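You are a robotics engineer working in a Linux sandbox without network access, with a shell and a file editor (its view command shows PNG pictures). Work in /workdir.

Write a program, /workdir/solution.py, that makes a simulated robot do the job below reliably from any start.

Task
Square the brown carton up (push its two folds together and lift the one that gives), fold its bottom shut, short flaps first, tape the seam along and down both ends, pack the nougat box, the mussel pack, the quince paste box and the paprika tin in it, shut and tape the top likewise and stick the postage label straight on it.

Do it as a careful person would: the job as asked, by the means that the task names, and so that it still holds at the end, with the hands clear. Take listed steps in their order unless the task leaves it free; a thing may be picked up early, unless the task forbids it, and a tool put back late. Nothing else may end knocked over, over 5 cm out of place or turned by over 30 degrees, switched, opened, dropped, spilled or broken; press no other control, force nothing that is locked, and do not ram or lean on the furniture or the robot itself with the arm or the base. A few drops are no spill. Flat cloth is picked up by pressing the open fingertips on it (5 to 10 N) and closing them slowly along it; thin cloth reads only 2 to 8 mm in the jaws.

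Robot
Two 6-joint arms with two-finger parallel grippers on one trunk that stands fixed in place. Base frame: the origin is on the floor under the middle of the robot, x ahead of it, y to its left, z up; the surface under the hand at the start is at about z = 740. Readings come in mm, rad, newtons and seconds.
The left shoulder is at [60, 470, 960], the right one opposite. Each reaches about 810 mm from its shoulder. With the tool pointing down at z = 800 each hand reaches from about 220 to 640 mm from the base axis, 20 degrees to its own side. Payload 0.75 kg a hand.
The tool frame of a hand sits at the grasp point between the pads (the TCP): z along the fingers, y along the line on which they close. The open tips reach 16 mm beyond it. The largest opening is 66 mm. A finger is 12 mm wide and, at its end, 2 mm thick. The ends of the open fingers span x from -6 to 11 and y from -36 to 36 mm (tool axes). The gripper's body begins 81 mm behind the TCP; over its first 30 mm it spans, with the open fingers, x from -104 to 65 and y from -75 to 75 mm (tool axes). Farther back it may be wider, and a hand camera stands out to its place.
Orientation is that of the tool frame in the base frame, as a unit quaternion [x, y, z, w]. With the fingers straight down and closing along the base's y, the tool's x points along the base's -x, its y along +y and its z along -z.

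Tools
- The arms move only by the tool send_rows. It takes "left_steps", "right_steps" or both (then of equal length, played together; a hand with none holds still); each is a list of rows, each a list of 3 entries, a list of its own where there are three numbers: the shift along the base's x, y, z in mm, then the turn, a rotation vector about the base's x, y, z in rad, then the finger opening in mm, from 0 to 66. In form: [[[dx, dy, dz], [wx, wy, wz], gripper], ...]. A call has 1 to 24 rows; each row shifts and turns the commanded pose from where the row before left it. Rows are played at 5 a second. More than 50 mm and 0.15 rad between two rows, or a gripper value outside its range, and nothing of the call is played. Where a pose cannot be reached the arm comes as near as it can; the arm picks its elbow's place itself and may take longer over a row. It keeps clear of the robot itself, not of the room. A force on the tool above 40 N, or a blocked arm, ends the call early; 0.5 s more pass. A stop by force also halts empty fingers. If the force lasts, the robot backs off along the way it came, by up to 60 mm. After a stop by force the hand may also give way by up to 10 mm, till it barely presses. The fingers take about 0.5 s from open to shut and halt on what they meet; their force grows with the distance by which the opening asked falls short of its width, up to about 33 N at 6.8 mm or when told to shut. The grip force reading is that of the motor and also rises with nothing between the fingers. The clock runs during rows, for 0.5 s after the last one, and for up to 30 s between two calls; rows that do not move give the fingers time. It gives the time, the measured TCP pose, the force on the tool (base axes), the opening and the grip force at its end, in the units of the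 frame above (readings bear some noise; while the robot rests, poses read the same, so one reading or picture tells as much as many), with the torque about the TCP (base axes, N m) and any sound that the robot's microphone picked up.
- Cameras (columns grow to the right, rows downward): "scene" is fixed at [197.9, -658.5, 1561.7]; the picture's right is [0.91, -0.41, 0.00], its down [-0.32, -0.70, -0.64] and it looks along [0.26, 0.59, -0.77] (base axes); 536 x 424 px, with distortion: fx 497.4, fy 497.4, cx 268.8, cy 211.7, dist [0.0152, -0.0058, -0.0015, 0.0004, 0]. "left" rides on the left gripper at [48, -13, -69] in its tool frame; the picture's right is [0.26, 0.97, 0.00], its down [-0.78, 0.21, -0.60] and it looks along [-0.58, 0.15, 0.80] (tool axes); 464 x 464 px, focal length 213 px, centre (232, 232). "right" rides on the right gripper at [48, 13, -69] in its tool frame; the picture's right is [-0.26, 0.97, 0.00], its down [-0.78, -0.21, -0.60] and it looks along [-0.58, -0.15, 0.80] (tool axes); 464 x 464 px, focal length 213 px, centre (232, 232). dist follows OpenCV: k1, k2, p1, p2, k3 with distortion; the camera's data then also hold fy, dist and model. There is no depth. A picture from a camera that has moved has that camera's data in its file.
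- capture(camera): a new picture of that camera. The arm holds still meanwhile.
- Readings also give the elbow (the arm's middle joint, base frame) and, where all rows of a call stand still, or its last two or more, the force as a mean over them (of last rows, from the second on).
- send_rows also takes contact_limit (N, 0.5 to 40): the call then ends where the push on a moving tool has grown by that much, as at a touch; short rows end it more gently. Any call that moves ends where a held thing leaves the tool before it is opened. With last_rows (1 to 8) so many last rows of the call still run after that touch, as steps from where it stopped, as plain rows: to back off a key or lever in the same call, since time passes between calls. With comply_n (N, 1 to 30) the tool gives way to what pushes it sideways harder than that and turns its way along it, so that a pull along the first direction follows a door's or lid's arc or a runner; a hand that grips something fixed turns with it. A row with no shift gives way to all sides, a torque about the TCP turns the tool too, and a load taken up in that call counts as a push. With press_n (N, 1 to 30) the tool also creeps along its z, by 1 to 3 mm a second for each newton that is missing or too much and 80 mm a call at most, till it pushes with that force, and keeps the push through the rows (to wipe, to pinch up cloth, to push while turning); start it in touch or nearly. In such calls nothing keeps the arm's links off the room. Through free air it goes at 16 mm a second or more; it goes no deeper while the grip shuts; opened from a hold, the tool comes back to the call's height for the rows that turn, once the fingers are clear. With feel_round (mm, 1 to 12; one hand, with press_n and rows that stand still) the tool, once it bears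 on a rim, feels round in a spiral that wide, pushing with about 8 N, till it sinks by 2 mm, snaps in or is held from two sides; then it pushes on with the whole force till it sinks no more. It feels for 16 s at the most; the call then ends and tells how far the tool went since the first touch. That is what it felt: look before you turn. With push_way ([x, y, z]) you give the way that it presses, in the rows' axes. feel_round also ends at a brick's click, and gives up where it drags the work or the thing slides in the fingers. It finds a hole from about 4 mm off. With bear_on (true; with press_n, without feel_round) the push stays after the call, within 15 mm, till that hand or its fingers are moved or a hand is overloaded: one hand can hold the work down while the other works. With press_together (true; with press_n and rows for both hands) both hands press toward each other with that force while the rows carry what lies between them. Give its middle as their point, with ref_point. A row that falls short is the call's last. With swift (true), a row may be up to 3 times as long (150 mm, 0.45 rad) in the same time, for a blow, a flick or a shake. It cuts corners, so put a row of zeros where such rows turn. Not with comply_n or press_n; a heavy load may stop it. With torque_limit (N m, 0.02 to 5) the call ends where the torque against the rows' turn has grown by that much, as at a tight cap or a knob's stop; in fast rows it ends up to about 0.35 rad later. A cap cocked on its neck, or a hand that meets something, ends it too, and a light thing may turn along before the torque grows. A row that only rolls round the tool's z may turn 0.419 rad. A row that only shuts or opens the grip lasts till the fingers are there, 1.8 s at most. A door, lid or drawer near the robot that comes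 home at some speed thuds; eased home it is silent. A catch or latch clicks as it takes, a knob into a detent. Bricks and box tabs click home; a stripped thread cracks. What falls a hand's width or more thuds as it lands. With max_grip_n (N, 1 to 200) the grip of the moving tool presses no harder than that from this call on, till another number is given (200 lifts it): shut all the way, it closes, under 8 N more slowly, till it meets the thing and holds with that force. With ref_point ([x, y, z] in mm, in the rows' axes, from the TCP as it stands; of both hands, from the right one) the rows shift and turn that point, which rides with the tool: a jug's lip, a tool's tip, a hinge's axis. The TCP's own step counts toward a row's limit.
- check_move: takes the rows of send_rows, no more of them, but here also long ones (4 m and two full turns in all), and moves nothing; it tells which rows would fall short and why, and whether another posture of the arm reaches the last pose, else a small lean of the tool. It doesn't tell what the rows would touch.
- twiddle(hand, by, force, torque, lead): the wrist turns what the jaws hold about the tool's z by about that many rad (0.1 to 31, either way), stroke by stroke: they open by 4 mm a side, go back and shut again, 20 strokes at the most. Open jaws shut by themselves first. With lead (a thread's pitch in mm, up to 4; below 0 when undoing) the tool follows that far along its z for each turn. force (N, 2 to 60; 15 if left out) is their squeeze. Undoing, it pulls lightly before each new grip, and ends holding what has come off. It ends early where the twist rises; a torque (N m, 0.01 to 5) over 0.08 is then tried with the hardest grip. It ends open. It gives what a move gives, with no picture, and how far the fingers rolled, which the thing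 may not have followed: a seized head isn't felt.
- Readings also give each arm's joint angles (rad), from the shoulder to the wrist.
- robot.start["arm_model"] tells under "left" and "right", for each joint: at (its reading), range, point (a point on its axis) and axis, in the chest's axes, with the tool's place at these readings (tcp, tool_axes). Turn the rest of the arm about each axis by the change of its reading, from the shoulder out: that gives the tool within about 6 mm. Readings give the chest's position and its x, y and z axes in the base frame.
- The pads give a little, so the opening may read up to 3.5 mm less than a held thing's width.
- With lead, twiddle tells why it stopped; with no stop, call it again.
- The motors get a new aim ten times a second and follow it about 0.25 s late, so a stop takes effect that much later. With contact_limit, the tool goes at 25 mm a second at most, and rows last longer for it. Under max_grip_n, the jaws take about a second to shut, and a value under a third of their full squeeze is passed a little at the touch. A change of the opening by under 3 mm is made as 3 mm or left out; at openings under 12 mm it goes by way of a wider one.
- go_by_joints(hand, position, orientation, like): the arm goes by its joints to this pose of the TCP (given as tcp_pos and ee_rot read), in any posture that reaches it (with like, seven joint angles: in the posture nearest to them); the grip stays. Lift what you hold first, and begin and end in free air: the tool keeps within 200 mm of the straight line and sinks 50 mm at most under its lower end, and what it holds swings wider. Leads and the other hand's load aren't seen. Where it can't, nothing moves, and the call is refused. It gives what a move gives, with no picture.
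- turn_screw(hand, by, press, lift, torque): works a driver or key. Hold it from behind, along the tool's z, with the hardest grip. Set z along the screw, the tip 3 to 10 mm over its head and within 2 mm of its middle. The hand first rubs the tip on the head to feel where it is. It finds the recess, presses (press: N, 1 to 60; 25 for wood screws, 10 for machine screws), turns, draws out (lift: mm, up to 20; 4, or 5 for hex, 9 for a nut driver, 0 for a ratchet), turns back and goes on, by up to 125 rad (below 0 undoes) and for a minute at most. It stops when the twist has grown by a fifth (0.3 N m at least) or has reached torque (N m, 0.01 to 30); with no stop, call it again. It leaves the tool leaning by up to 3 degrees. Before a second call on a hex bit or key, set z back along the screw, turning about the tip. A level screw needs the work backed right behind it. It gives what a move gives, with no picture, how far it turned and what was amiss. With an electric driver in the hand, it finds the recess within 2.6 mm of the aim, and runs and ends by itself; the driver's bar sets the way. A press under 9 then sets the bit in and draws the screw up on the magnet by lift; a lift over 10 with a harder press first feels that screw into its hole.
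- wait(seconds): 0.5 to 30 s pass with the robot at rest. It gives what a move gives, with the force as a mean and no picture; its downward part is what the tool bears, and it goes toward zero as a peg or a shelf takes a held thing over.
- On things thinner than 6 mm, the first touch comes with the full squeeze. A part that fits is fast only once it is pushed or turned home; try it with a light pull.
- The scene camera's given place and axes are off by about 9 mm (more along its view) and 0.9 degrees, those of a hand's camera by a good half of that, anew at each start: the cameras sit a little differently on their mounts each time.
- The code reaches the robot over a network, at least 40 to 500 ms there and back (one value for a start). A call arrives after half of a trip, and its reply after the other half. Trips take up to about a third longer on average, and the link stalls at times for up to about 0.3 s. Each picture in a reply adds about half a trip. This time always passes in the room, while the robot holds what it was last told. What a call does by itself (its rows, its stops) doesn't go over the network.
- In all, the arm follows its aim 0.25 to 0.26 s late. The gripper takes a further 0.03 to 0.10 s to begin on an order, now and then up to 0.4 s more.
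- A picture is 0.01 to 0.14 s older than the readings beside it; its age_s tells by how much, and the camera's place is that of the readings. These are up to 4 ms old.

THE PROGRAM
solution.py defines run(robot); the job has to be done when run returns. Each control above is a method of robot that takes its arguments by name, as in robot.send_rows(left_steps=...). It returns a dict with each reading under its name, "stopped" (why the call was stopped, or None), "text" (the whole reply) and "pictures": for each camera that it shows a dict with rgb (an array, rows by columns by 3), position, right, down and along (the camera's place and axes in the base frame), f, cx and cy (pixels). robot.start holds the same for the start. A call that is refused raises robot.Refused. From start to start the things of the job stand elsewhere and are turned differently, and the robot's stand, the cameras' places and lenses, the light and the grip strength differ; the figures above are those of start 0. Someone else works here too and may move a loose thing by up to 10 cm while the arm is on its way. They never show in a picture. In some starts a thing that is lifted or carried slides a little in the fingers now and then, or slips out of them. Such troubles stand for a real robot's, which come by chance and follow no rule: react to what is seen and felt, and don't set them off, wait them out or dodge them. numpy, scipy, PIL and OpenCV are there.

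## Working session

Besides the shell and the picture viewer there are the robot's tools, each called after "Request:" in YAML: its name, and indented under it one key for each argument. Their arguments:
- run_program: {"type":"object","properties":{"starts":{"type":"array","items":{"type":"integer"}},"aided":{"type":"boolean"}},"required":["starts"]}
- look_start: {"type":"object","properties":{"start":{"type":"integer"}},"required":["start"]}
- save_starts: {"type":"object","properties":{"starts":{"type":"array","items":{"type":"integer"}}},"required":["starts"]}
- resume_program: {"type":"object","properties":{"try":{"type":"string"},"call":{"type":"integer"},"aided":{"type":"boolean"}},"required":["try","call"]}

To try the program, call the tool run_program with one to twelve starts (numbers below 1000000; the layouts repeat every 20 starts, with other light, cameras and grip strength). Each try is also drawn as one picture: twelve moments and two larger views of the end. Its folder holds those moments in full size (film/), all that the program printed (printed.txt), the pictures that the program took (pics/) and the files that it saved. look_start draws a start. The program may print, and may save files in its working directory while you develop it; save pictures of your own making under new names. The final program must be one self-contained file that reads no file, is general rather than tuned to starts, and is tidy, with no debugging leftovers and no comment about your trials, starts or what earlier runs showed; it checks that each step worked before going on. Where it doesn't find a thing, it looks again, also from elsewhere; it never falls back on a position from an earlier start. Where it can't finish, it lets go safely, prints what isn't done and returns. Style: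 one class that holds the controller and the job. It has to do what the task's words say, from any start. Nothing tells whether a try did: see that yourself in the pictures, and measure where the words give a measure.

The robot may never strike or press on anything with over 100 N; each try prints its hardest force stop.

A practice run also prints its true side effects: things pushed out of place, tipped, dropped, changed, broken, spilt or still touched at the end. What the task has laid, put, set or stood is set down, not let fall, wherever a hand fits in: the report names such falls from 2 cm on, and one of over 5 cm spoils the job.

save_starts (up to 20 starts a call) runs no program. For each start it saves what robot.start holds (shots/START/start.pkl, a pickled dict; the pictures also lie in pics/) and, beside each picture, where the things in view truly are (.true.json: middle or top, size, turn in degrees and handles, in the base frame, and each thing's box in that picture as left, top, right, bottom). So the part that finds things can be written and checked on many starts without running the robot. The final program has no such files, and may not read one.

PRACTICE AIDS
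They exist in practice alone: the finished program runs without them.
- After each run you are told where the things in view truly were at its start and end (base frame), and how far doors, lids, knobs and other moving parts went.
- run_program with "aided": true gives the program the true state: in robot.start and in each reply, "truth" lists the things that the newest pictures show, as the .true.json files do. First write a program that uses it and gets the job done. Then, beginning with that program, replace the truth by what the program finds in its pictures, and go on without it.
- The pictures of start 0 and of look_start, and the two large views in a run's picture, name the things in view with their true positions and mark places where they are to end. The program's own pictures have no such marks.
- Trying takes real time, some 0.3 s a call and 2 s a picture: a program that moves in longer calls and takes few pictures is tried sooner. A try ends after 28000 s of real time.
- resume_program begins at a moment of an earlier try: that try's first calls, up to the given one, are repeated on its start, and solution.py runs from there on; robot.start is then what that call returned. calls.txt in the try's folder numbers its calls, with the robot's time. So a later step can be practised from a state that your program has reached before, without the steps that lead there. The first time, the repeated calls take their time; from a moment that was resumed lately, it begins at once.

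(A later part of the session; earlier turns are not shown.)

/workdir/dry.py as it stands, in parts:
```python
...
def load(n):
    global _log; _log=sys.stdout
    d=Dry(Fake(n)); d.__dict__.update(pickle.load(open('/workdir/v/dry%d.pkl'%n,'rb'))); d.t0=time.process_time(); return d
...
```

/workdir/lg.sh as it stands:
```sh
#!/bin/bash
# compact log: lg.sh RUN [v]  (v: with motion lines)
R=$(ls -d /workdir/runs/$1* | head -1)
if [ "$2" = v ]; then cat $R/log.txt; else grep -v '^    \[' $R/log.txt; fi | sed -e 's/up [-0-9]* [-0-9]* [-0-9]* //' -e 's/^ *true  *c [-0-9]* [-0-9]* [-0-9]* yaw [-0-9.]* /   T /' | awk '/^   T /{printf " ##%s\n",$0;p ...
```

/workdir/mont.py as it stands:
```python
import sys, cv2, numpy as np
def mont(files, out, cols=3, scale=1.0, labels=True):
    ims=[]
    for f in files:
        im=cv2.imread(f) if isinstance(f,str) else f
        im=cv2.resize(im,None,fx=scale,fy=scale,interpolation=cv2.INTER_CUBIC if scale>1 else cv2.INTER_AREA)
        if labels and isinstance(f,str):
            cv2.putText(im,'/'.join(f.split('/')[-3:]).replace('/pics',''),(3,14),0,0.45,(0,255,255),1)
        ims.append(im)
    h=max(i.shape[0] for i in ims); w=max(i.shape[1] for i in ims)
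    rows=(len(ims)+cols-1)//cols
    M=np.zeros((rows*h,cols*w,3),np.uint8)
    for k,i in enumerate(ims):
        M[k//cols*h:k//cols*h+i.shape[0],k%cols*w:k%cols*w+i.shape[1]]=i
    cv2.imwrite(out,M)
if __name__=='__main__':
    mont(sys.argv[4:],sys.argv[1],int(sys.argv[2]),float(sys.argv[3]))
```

```bash
cd /workdir; grep -h 'tape cover' runs/104*/log.txt; echo; W=190 ./lg.sh 104_start145 v | sed -n '/CK stand_up/,$p' | head -40; echo; W=190 ./lg.sh 104_start150 v | sed -n '/CK stand_up/,$p' | head -42
```

```text
   tape cover [1.   0.44 0.81 0.67]
   tape cover [1.   0.5  0.83 0.67]
   tape cover [1.   0.5  0.83 0.67]
   tape cover [1.   0.5  0.83 0.67]
   tape cover [1.   0.5  0.83 0.67]
   tape cover [1. 1. 1. 1.]
   tape cover [1. 1. 1. 1.]
   tape cover [1. 1. 1. 1.]
   tape cover [1. 1. 1. 1.]
   tape cover [1. 1. 1. 1.]
   tape cover [1. 1. 1. 1.]
   tape cover [1. 1. 1. 1.]
   tape cover [1. 1. 1. 1.]

CK stand_up  call 109 t 226
   [113] fit 0.40 c 355 -259 793 yaw -87.4 th 44 fl 0 0 0 0 | 0 0 0 0 (lrs, 0 s) ##   T th 45 fl 0 -0 0 1 | 0 0 1 1  err 0 0 -1 -0.1
    [114] stand_up:1851 r 243 -317 845 e -1 -1 -1 F -3 -3 4 gap 44.0 
  [115] STOPPED stopped in row 11 (right hand): the held thing left the tool; the commanded pose is now the measured one
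  FAILED stand_up  : stopped in row 11 (right hand): the held thing left the tool; the commanded pose is now the measured one @ follow:956 < glide:975 < trace:979 < stand_up:1852
    [116] withdraw:1551 r 269 -314 892 e 1 0 0 F 0 2 1 gap 38.7 
    [117] withdraw:1561 r 268 -316 960 e -0 -2 -2 F 3 2 -8 gap 38.7 
    [118] withdraw:1551 r 268 -316 960 e -0 -2 -2 F 2 2 -7 gap 63.8 
   [133] fit 0.41 c 337 -289 787 yaw -84.2 th 38 fl 0 0 0 0 | 0 0 0 0 (lrs, 2 s) ##   T th 39 fl 1 -0 -1 0 | 1 0 1 -0  err -2 -0 -2 -0.4
CK stand_up  call 134 t 260
   tight right plan_stand stand 5 @1 (14 64 -91); table 66 @1 (4 23 15)
  [137] ! right hand out of reach, appro row 8 (row 8: the arm would meet the robot's body; short by 22.0 mm and 0.07 rad)
  [138] ! right hand out of reach, appro row 1 (row 1: the arm would meet the robot's body; short by 22.0 mm and 0.122 rad)
  [139] ! right hand out of reach, appro row 1 (row 1: the arm would meet the robot's body; short by 23.0 mm and 0.122 rad)
  FAILED stand_up  : the right hand fell short @ follow:956 < pass_through:1188 < travel:1203 < begin:1219
    [140] withdraw:1551 r 259 -502 902 e -0 0 -1 F 3 -2 -2 
  [143] ! right hand out of reach, appro row 2 (row 2: the arm would meet the robot's body; short by 5.0 mm and 0.14 rad)
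  [144] ! right hand out of reach, appro row 1 (row 1: the arm would meet the robot's body; short by 5.0 mm and 0.14 rad)
  [145] ! right hand out of reach, appro row 1 (row 1: the arm would meet the robot's body; short by 6.0 mm and 0.14 rad)
   [156] fit 0.44 c 339 -291 789 yaw -83.7 th 39 fl 0 0 0 0 | 0 0 0 0 (lrs, 1 s) ##   T th 39 fl 1 -0 -1 0 | 1 0 1 -0  err 0 -2 -0 0.1
CK stand_up  call 157 t 288
  [158] ! right hand out of reach, appro row 6 (row 6: the arm would meet the robot's body; short by 17.0 mm and 0.122 rad)
  [159] ! right hand out of reach, appro row 1 (row 1: the arm would meet the robot's body; short by 20.0 mm and 0.14 rad)
  [160] ! right hand out of reach, appro row 1 (row 1: the arm would meet the robot's body; short by 16.0 mm and 0.14 rad)
  FAILED stand_up  : the right hand fell short @ follow:956 < pass_through:1188 < travel:1203 < begin:1219
    [161] withdraw:1551 r 253 -450 970 e 0 -0 -0 F -2 4 4 
  [164] ! right hand out of reach, appro row 1 (row 1: the arm would meet the robot's body; short by 7.0 mm and 0.105 rad)
  [165] ! right hand out of reach, appro row 1 (row 1: the arm would meet the robot's body; short by 7.0 mm and 0.122 rad)
  [166] ! right hand out of reach, appro row 1 (row 1: the arm would meet the robot's body; short by 7.0 mm and 0.122 rad)
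   [177] fit 0.44 c 339 -291 789 yaw -83.7 th 39 fl 0 0 0 0 | 0 0 0 0 (lrs, 1 s) ##   T th 39 fl 1 -0 -1 0 | 1 0 1 -0  err 0 -2 -0 0.1
CK stand_up  call 178 t 311
  [179] ! right hand out of reach, appro row 5 (row 5: the arm would meet the robot's body; short by 7.0 mm and 0.052 rad)
  [180] ! right hand out of reach, appro row 1 (row 1: the arm would meet the robot's body; short by 7.0 mm and 0.07 rad)
  [181] ! right hand out of reach, appro row 1 (row 1: the arm would meet the robot's body; short by 7.0 mm and 0.07 rad)
  FAILED stand_up  : the right hand fell short @ follow:956 < pass_through:1188 < travel:1203 < begin:1219
    [182] withdraw:1551 r 251 -447 971 e -0 -1 -1 F -3 6 2 
  [185] ! right hand out of reach, appro row 1 (row 1: the arm would meet the robot's body; short by 7.0 mm and 0.122 rad)
  [186] ! right hand out of reach, appro row 1 (row 1: the arm would meet the robot's body; short by 7.0 mm and 0.122 rad)
  [187] ! right hand out of reach, appro row 1 (row 1: the arm would meet the robot's body; short by 7.0 mm and 0.122 rad)
   [198] fit 0.44 c 339 -290 789 yaw -83.9 th 39 fl 0 0 0 0 | 0 0 0 0 (lrs, 1 s) ##   T th 39 fl 1 -0 -1 0 | 1 0 1 -0  err -0 -1 -0 -0.1

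CK stand_up  call 130 t 288
   [135] fit 0.46 c 340 -302 794 yaw -79.9 th 46 fl 0 0 0 0 | 0 0 0 0 (lrs, 0 s) ##   T th 47 fl 0 0 0 0 | 0 -0 0 -0  err -0 0 -0 -0.2
    [136] stand_up:1851 r 250 -431 848 e 0 -1 -1 F 3 -5 -11 gap 44.0 
    [137] stand_up:1852 r 250 -431 847 e 0 -0 -1 F 1 -8 -6 gap 17.4 
    [138] pinch_flap:1501 r 250 -431 848 e 0 -1 -1 F -3 -11 -0 gap 14.5 
    [139] pinch_flap:1503 r 251 -430 848 e 1 -0 -0 F 1 -4 -7 gap 36.5 
  FAILED stand_up  : the flap was missed @ pinch_flap:1504 < stand_up:1853
    [140] withdraw:1551 r 251 -430 848 e 1 0 -0 F 2 -2 -7 gap 61.6 
    [141] withdraw:1561 r 244 -500 847 e -0 0 -1 F -3 5 5 gap 61.6 
    [142] withdraw:1551 r 244 -501 847 e -0 -1 -1 F -3 5 4 
    [143] withdraw:1561 r 239 -548 897 e -1 1 -1 F -1 4 -7 
   [158] fit 0.49 c 368 -281 789 yaw -97.3 th 40 fl 0 0 0 0 | 0 0 0 0 (lrs, 1 s) ##   T th 40 fl 0 1 -1 0 | 0 -0 0 -1  err -1 0 1 0.1
CK stand_up  call 159 t 330
   [163] fit 0.47 c 369 -282 789 yaw -97.3 th 40 fl 0 0 0 0 | 0 0 0 0 (lrs, 0 s) ##   T th 40 fl 0 1 -1 0 | 0 -0 0 -1  err 0 -0 1 0.1
    [164] stand_up:1851 r 253 -291 838 e -1 1 0 F -2 2 6 gap 44.0 
  [165] STOPPED stopped in row 11 (right hand): the held thing left the tool; the commanded pose is now the measured one
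  FAILED stand_up  : stopped in row 11 (right hand): the held thing left the tool; the commanded pose is now the measured one @ follow:956 < glide:975 < trace:979 < stand_up:1852
    [166] withdraw:1551 r 277 -296 885 e -0 -0 -0 F 0 -2 -1 gap 39.2 
    [167] withdraw:1561 r 233 -291 935 e -0 -2 -3 F 2 1 -8 gap 39.2 
    [168] withdraw:1551 r 232 -291 936 e -1 -1 -2 F 2 1 -8 gap 64.0 
   [183] fit 0.42 c 354 -291 781 yaw -95.5 th 32 fl 0 0 0 0 | 0 0 0 0 (lrs, 1 s) ##   T th 31 fl 1 1 -2 1 | 1 1 -1 -1  err -1 -1 1 -0.2
CK stand_up  call 184 t 370
   no option right plan_stand stand 0 @1 (16 34 -40); table 56 @1 (-4 23 15)
  FAILED stand_up  : the right hand cannot get there @ choose:1095 < plan_stand:1841 < stand_up:1849
   [199] fit 0.43 c 355 -291 781 yaw -95.3 th 32 fl 0 0 0 0 | 0 0 0 0 (lrs, 1 s) ##   T th 31 fl 1 1 -2 1 | 1 1 -1 -1  err -1 -0 1 0.0
CK stand_up  call 200 t 392
   tight right plan_stand stand 1 @1 (16 34 -40); table 56 @1 (-4 23 15)
   [204] fit 0.44 c 357 -291 781 yaw -95.5 th 32 fl 0 0 0 0 | 0 0 0 0 (lrs, 0 s) ##   T th 31 fl 1 1 -2 1 | 1 1 -1 -1  err 2 -1 1 -0.2
  [205] ! right hand out of reach, appro row 2 (row 2: the arm would meet the robot's body; short by 9.0 mm and 0.0 rad)
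  FAILED stand_up  : the right hand fell short @ follow:956 < glide:975 < trace:979 < stand_up:1851
    [206] withdraw:1551 r 231 -309 845 e 6 -0 5 F 6 -3 26 
    [207] withdraw:1561 r 224 -315 904 e -1 -6 -6 F 0 1 -9 
   [222] fit 0.43 c 355 -291 781 yaw -95.5 th 32 fl 0 0 0 0 | 0 0 0 0 (lrs, 1 s) ##   T th 31 fl 1 1 -2 1 | 1 1 -1 -1  err -1 -0 1 -0.2
CK stand_up  call 223 t 430
   tight right plan_stand stand 1 @1 (16 34 -40); table 56 @1 (-4 23 15)
  [224] ! right hand out of reach, appro row 12 (row 12: the arm would meet the robot's body; short by 6.0 mm and 0.035 rad)
   [230] fit 0.45 c 356 -291 781 yaw -95.1 th 32 fl 0 0 0 0 | 0 0 0 0 (lrs, 0 s) ##   T th 31 fl 1 1 -2 1 | 1 1 -1 -1  err 1 -1 1 0.3
  [231] ! right hand out of reach, appro row 2 (row 2: the arm would meet the robot's body; short by 9.0 mm and 0.0 rad)
  FAILED stand_up  : the right hand fell short @ follow:956 < glide:975 < trace:979 < stand_up:1851
    [232] withdraw:1551 r 232 -308 845 e 6 -0 5 F 6 -3 26 
    [233] withdraw:1561 r 225 -316 904 e -1 -8 -6 F 2 1 -8 
   [248] fit 0.43 c 355 -291 781 yaw -95.5 th 32 fl 0 0 0 0 | 0 0 0 0 (lrs, 1 s) ##   T th 31 fl 1 1 -2 1 | 1 1 -1 -1  err -1 -0 1 -0.2
```

```bash
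cd /workdir; W=190 ./lg.sh 104_start156 v | head -34; grep -n 'send_rows' runs/104_start156/calls.txt | tail -3 | cut -c1-400
```

```text
== looking over the table t 0
   flat e 0.63 c 0.64 c 473 -333 743 yaw -100.0 th 0 fl 0 0 0 0 | 0 0 0 0 | true c 467 -332 746 yaw -100.2 up 0 -0 100 th 2 fl 0 0 0 0 | 0 0 0 0
frame: yaw 0.4 shift at centre 4 1 -1 res ['0 -0 0', '-0 -0 0', '0 0 0', '0 0 0', '0 -1 0', '1 -1 0', '-1 2 3'] edge 255 []
offsets [array([-1.5 ,  0.17, -0.44,  2.87,  1.6 ,  0.66]), array([ 1.14,  0.22,  0.07, -2.62, -1.85,  0.77])] c 473 -333 743 yaw -100.0 th 0 fl 0 0 0 0 | 0 0 0 0
== squaring the carton up t 130
  place 414 -306 -71 strain 5.4 now 473 -333 80 strain inf (11 s)
CK drag 414 -306 call 55 t 162
   [59] fit 0.38 c 473 -333 743 yaw -100.0 th 0 fl 0 0 0 0 | 0 0 0 0 (lrs, 0 s) ##   T th 2 fl 0 0 0 0 | 0 0 0 0  err 1 -2 -3 -0.2
    [60] drag:1682 r 470 -334 772 e -2 0 1 F -0 -0 5 gap 0.0 
    [62] drag:1684 r 474 -334 767 e 2 0 5 F -6 -1 19 gap 0.0 
    [63] drag:1685 r 419 -308 768 e 6 -1 5 F 9 -0 3 gap 0.0 
    [64] drag:1687 r 417 -308 768 e 4 -0 5 F 10 2 0 gap 0.0 
    [65] drag:1688 r 413 -308 822 e -0 -0 -1 F -0 -1 -8 gap 0.0 
   flat e 0.60 c 0.52 c 415 -306 743 yaw -99.5 th 0 fl 0 0 0 0 | 0 0 0 0 | true c 415 -305 745 yaw -100.1 up 0 -0 100 th 2 fl 0 0 0 0 | 0 0 0 0
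CK drag 414 -306 call 71 t 187
   [77] fit 0.40 c 417 -305 743 yaw -99.5 th 0 fl 0 0 0 0 | 0 0 0 0 (lrs, 0 s) ##   T th 2 fl 0 -0 0 0 | 0 -0 0 0  err 2 -0 -3 0.6
    [78] drag:1682 l 331 -121 774 e 0 -1 2 F 1 1 3 gap 0.0 | r 493 -488 772 e -0 -0 1 F 3 0 4 gap 0.0 
    [82] drag:1684 l 332 -118 765 e 1 2 1 F -6 11 12 gap 0.0 | r 492 -488 766 e -1 -1 3 F -1 0 14 gap 0.0 
  [83] ! left hand out of reach, approa row 9 (row 9: the arm would meet the robot's body; short by 3.0 mm and 0.0 rad)
  FAILED drag 414 -306 : the left hand fell short @ follow:956 < glide:975 < trace:979 < drag:1685
    [84] withdraw:1561 r 540 -462 819 e -6 4 -17 F -2 -0 -7 gap 0.0 
    [85] withdraw:1561 l 283 -147 810 e -3 8 -24 F 2 -10 -7 gap 0.0 
   flat e 0.59 c 0.50 c 415 -305 743 yaw -84.7 th 0 fl 0 0 0 0 | 0 0 0 0 | true c 415 -305 745 yaw -84.5 up 0 -0 100 th 2 fl -0 -0 0 0 | 0 -0 0 0
CK drag 414 -306 call 92 t 219
   [100] fit 0.39 c 416 -305 743 yaw -84.3 th 0 fl 0 0 0 0 | 0 0 0 0 (lrs, 0 s) ##   T th 2 fl -0 -0 0 0 | 0 -0 0 0  err 1 0 -3 0.3
    [101] drag:1682 l 288 -139 774 e -4 3 2 F -0 0 3 gap 0.0 | r 535 -460 768 e -2 -0 -3 F 2 0 4 gap 0.0 
    [104] drag:1684 l 291 -145 768 e -1 -3 4 F -3 9 8 gap 0.0 | r 536 -462 763 e -1 -2 0 F -4 2 13 gap 0.0 
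  [105] ! left hand out of reach, approa row 6 (row 6: the arm would meet the robot's body; short by 5.0 mm and 0.0 rad)
  FAILED drag 414 -306 : the left hand fell short @ follow:956 < glide:975 < trace:979 < drag:1685
    [106] withdraw:1561 r 555 -436 814 e -6 4 -17 F -2 -1 -7 gap 0.0 
    [107] withdraw:1561 l 264 -158 815 e -3 8 -26 F -1 1 -8 gap 0.0 
   flat e 0.60 c 0.53 c 411 -302 743 yaw -75.6 th 0 fl 0 0 0 0 | 0 0 0 0 | true c 411 -300 745 yaw -75.9 up 0 -0 100 th 2 fl -0 -0 0 0 | 0 -0 0 0
CK open_up  call 114 t 254
   [122] fit 0.40 c 411 -302 743 yaw -76.2 th 0 fl 0 0 0 0 | 0 0 0 0 (lrs, 0 s) ##   T th 2 fl -0 0 0 0 | 0 -0 0 0  err -0 -1 -3 -0.4
204:204 415.8 s send_rows
205:205 419.2 s send_rows
207:207 421.7 s send_rows
```

```bash
cd /workdir; W=190 ./lg.sh 104_start156 v | sed -n 35,75p | grep -v withdraw; grep -h 'frame:' runs/104*/log.txt | sed -e 's/res \[.*\] edge/edge/'; grep -h "would meet" runs/09[2-9]*/log.txt runs/10[01]*/log.txt | cut -c1-140 | head
```

```text
    [123] open_up:1799 l 319 -123 771 e -1 -4 8 F -3 10 4 gap 0.0 | r 452 -461 768 e 0 -1 -4 F -0 0 4 
    [124] sink:1014 l 319 -123 768 e -1 -3 8 F -2 9 5 gap 0.0 | r 452 -461 765 e 0 -1 -4 F -1 0 4 
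    [125] sink:1014 l 319 -123 766 e -1 -3 8 F -2 9 4 gap 0.0 | r 452 -460 764 e 1 -1 -3 F -1 -1 9 
    [126] sink:1014 l 318 -123 762 e -2 -3 7 F -4 16 6 gap 0.0 | r 452 -461 764 e 1 -1 -1 F -4 -0 12 
    [127] sink:1014 l 318 -123 761 e -2 -3 7 F -4 14 6 gap 0.0 
    [128] sink:1014 l 317 -123 758 e -2 -3 7 F -4 16 6 gap 0.0 | r 453 -461 764 e 1 -1 1 F -11 -1 19 
    [129] sink:1014 l 318 -123 756 e -2 -3 8 F -3 11 5 gap 0.0 
    [130] sink:1014 l 318 -123 755 e -2 -3 10 F -5 19 7 gap 0.0 
    [131] buckle:1776 l 316 -119 755 e -4 1 0 F 4 -14 -5 gap 0.0 | r 450 -461 764 e -2 -1 -8 F 6 -1 -7 
    [132] buckle:1777 l 315 -119 755 e -5 1 0 F 3 -12 -6 gap 0.0 | r 446 -434 765 e 0 2 -7 F 11 -3 -6 
    [133] buckle:1782 l 315 -118 755 e -5 2 0 F 3 -11 -5 gap 0.0 | r 444 -433 771 e -2 2 -9 F 6 0 -8 
    [134] buckle:1782 l 315 -118 755 e -5 2 0 F 2 -11 -5 gap 0.0 | r 444 -433 773 e -1 2 -8 F 6 -2 -8 
    [135] buckle:1783 l 315 -119 755 e -5 1 0 F 0 -6 -2 gap 0.0 | r 444 -432 774 e -2 4 -7 F 8 -4 -7 
    [136] buckle:1786 l 314 -120 755 e -6 0 0 F -1 2 -4 gap 0.0 | r 444 -431 801 e -0 1 -7 F 7 -11 -6 
    [137] buckle:1786 l 311 -122 756 e -8 -2 0 F -6 17 -3 gap 0.0 | r 444 -431 803 e -1 1 -5 F 4 -20 -4 
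    [138] buckle:1786 l 311 -119 755 e -8 0 0 F -3 8 -4 gap 0.0 | r 439 -414 853 e -1 -1 -8 F 4 -3 -6 
    [139] open_up:1806 l 315 -118 755 e -5 2 0 F 4 -18 -3 gap 0.0 | r 430 -377 886 e -2 2 -12 F 4 -0 -6 
    [140] open_up:1809 l 319 -124 786 e -2 -1 8 F 5 -19 -7 gap 0.0 | r 419 -346 903 e -4 3 -13 F 12 -1 -5 
    [141] open_up:1810 l 315 -107 821 e -2 -2 11 F 4 -18 -6 gap 0.0 | r 407 -283 917 e 2 -6 -4 F 8 -11 8 
    [143] open_up:1812 l 324 -154 818 e -4 -1 14 F -5 22 3 gap 0.0 | r 431 -390 882 e -4 4 -15 F -10 1 1 
    [144] open_up:1814 l 319 -126 888 e -3 -3 14 F 5 -20 -4 gap 0.0 | r 440 -432 958 e -6 5 -14 F 0 1 -7 
   [149] fit 0.33 c 365 -257 758 yaw -75.9 th 12 fl 0 0 0 0 | 0 0 0 0 (lrs, 1 s) ##   T th 2 fl 1 0 -1 -1 | 1 -0 0 -1  err -1 1 13 -0.1
   [155] fit 0.32 c 365 -257 758 yaw -75.8 th 12 fl 0 0 0 0 | 0 0 0 0 (lrslrs, 4 s) ##   T th 2 fl 1 0 -1 -1 | 1 -0 0 -1  err -1 1 13 0.1
  place 419 -303 -68 strain 4.6 now 365 -257 -76 strain inf (12 s)
CK drag 419 -303 call 156 t 343
   [164] fit 0.32 c 364 -257 758 yaw -76.7 th 12 fl 0 0 0 0 | 0 0 0 0 (lrs, 0 s) ##   T th 2 fl 1 0 -1 -1 | 1 -0 0 -1  err -2 1 13 -0.8
    [165] drag:1682 l 271 -102 792 e 2 2 4 F 2 -4 4 gap 0.0 | r 457 -402 787 e -0 3 0 F 1 1 4 gap 0.0 
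  [169] ! left hand out of reach, approa row 3 (row 3: the arm would meet the robot's body; short by 5.0 mm and 0.0 rad)
  FAILED drag 419 -303 : the left hand fell short @ follow:956 < glide:975 < trace:979 < drag:1684
   flat e 0.65 c 0.51 c 366 -258 743 yaw -76.0 th 0 fl 0 0 0 0 | 0 0 0 0 | true c 366 -258 745 yaw -75.9 up 0 -0 100 th 2 fl 1 0 -1 -1 | 1 -0 0 -1
CK drag 419 -303 call 177 t 376
   [185] fit 0.40 c 365 -259 743 yaw -76.3 th 0 fl 0 0 0 0 | 0 0 0 0 (lrs, 0 s) ##   T th 2 fl 1 0 -1 -1 | 1 -0 0 -1  err -1 -1 -3 -0.4
  [186] ! left hand out of reach, approa row 2 (row 2: the arm would meet the robot's body; short by 6.0 mm and 0.0 rad)
  FAILED drag 419 -303 : the left hand fell short @ follow:956 < glide:975 < trace:979 < drag:1682
   flat e 0.65 c 0.51 c 366 -258 743 yaw -76.0 th 0 fl 0 0 0 0 | 0 0 0 0 | true c 366 -258 745 yaw -75.9 up 0 -0 100 th 2 fl 1 0 -1 -1 | 1 -0 0 -1
CK drag 419 -303 call 194 t 401
   [201] fit 0.39 c 365 -258 743 yaw -76.4 th 0 fl 0 0 0 0 | 0 0 0 0 (lrs, 0 s) ##   T th 2 fl 1 0 -1 -1 | 1 -0 0 -1  err -1 -0 -3 -0.5
frame: yaw -0.6 shift at centre -3 -3 3 edge 197 []
frame: yaw -0.4 shift at centre -4 -0 -1 edge 196 []
frame: yaw 0.8 shift at centre 1 5 -2 edge 206 []
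frame: yaw -0.4 shift at centre 8 -1 -2 edge 308 []
frame: yaw 0.0 shift at centre 1 -1 -1 edge 300 []
frame: yaw 0.4 shift at centre 4 1 -1 edge 255 []
frame: yaw 0.5 shift at centre -6 3 1 edge 244 []
frame: yaw -0.2 shift at centre -5 -2 -2 edge 195 []
```

```bash
cd /workdir; python3 - <<'E'
import pickle,glob
d=pickle.load(open('shots/0/start.pkl','rb')); print([k for k in d]); print(d['text'][:200] if 'text' in d else ''); print(d['arm_model']['right'])
E
ls runs/104_start145/pics | grep scene.png | tail -8 | tr '\n' ' '; python3 mont.py v/a.png 3 1.05 $(ls runs/104_start145/pics/*scene.png | sed -n '8p;9p') $(ls runs/104_start156/pics/*scene.png | sed -n '5p') runs/104_start145/film/$(ls runs/104_start145/film | sed -n 8p) runs/104_start156/film/$(ls runs/104_start156/film | sed -n 7p)  runs/104_start150/film/$(ls runs/104_start150/film | sed -n 8p)
```

```text
['stopped', 'text', 't', 'left_tcp_pos', 'left_ee_rot', 'left_force', 'left_moment', 'left_finger_gap', 'left_grasp_force', 'left_joint angles', 'left_elbow', 'right_tcp_pos', 'right_ee_rot', 'right_force', 'right_moment', 'right_finger_gap', 'right_grasp_force', 'right_joint angles', 'right_elbow', 'chest position', 'chest axes', 'pictures', 'arm_model']
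t: 0.0
left_tcp_pos: [394.2, 138.9, 962.3]
left_ee_rot: [0.0, 1.0, 0.005, -0.005]
left_force: [-0.3, 0.3, 0.3]
left_moment: [-0.03, -0.03, -0.01]
left_finger_gap: 66.0
left_grasp_force: 0.1
left_joint
{'at': [0.69307, 0.07051, 0.0, 1.42628, 0.00017, 1.65475, 0.69098], 'range': [[-3.05433, 3.05433], [-1.81514, 1.22173], [0.0, 0.0], [0.03491, 3.10669], [-3.05433, 3.05433], [-1.8326, 2.19911], [-3.05433, 3.05433]], 'point': [[60.0, -470.0, -48.1], [60.0, -470.0, 0.0], [60.0, -470.0, 0.0], [122.0, -418.5, 295.1], [275.4, -291.1, 309.8], [352.1, -227.4, 317.2], [351.3, -228.1, 212.5]], 'axis': [[0.0, 0.0, 1.0], [-0.6389, 0.7693, 0.0], [0.0, 0.0, 0.0], [-0.6389, 0.7693, 0.0], [0.7672, 0.6371, 0.0738], [-0.6389, 0.7693, 0.0002], [-0.0079, -0.0063, -0.9999]], 'slides': [False, False, False, False, False, False, False], 'tcp': [350.6, -228.7, 117.5], 'tool_axes': [[-1.0, -0.0013, 0.0071], [-0.0013, 1.0, -0.0063], [-0.0071, -0.0063, -1.0]]}
197_scene.png 202_scene.png 213_scene.png 218_scene.png 223_scene.png 234_scene.png 239_scene.png 244_scene.png 
```

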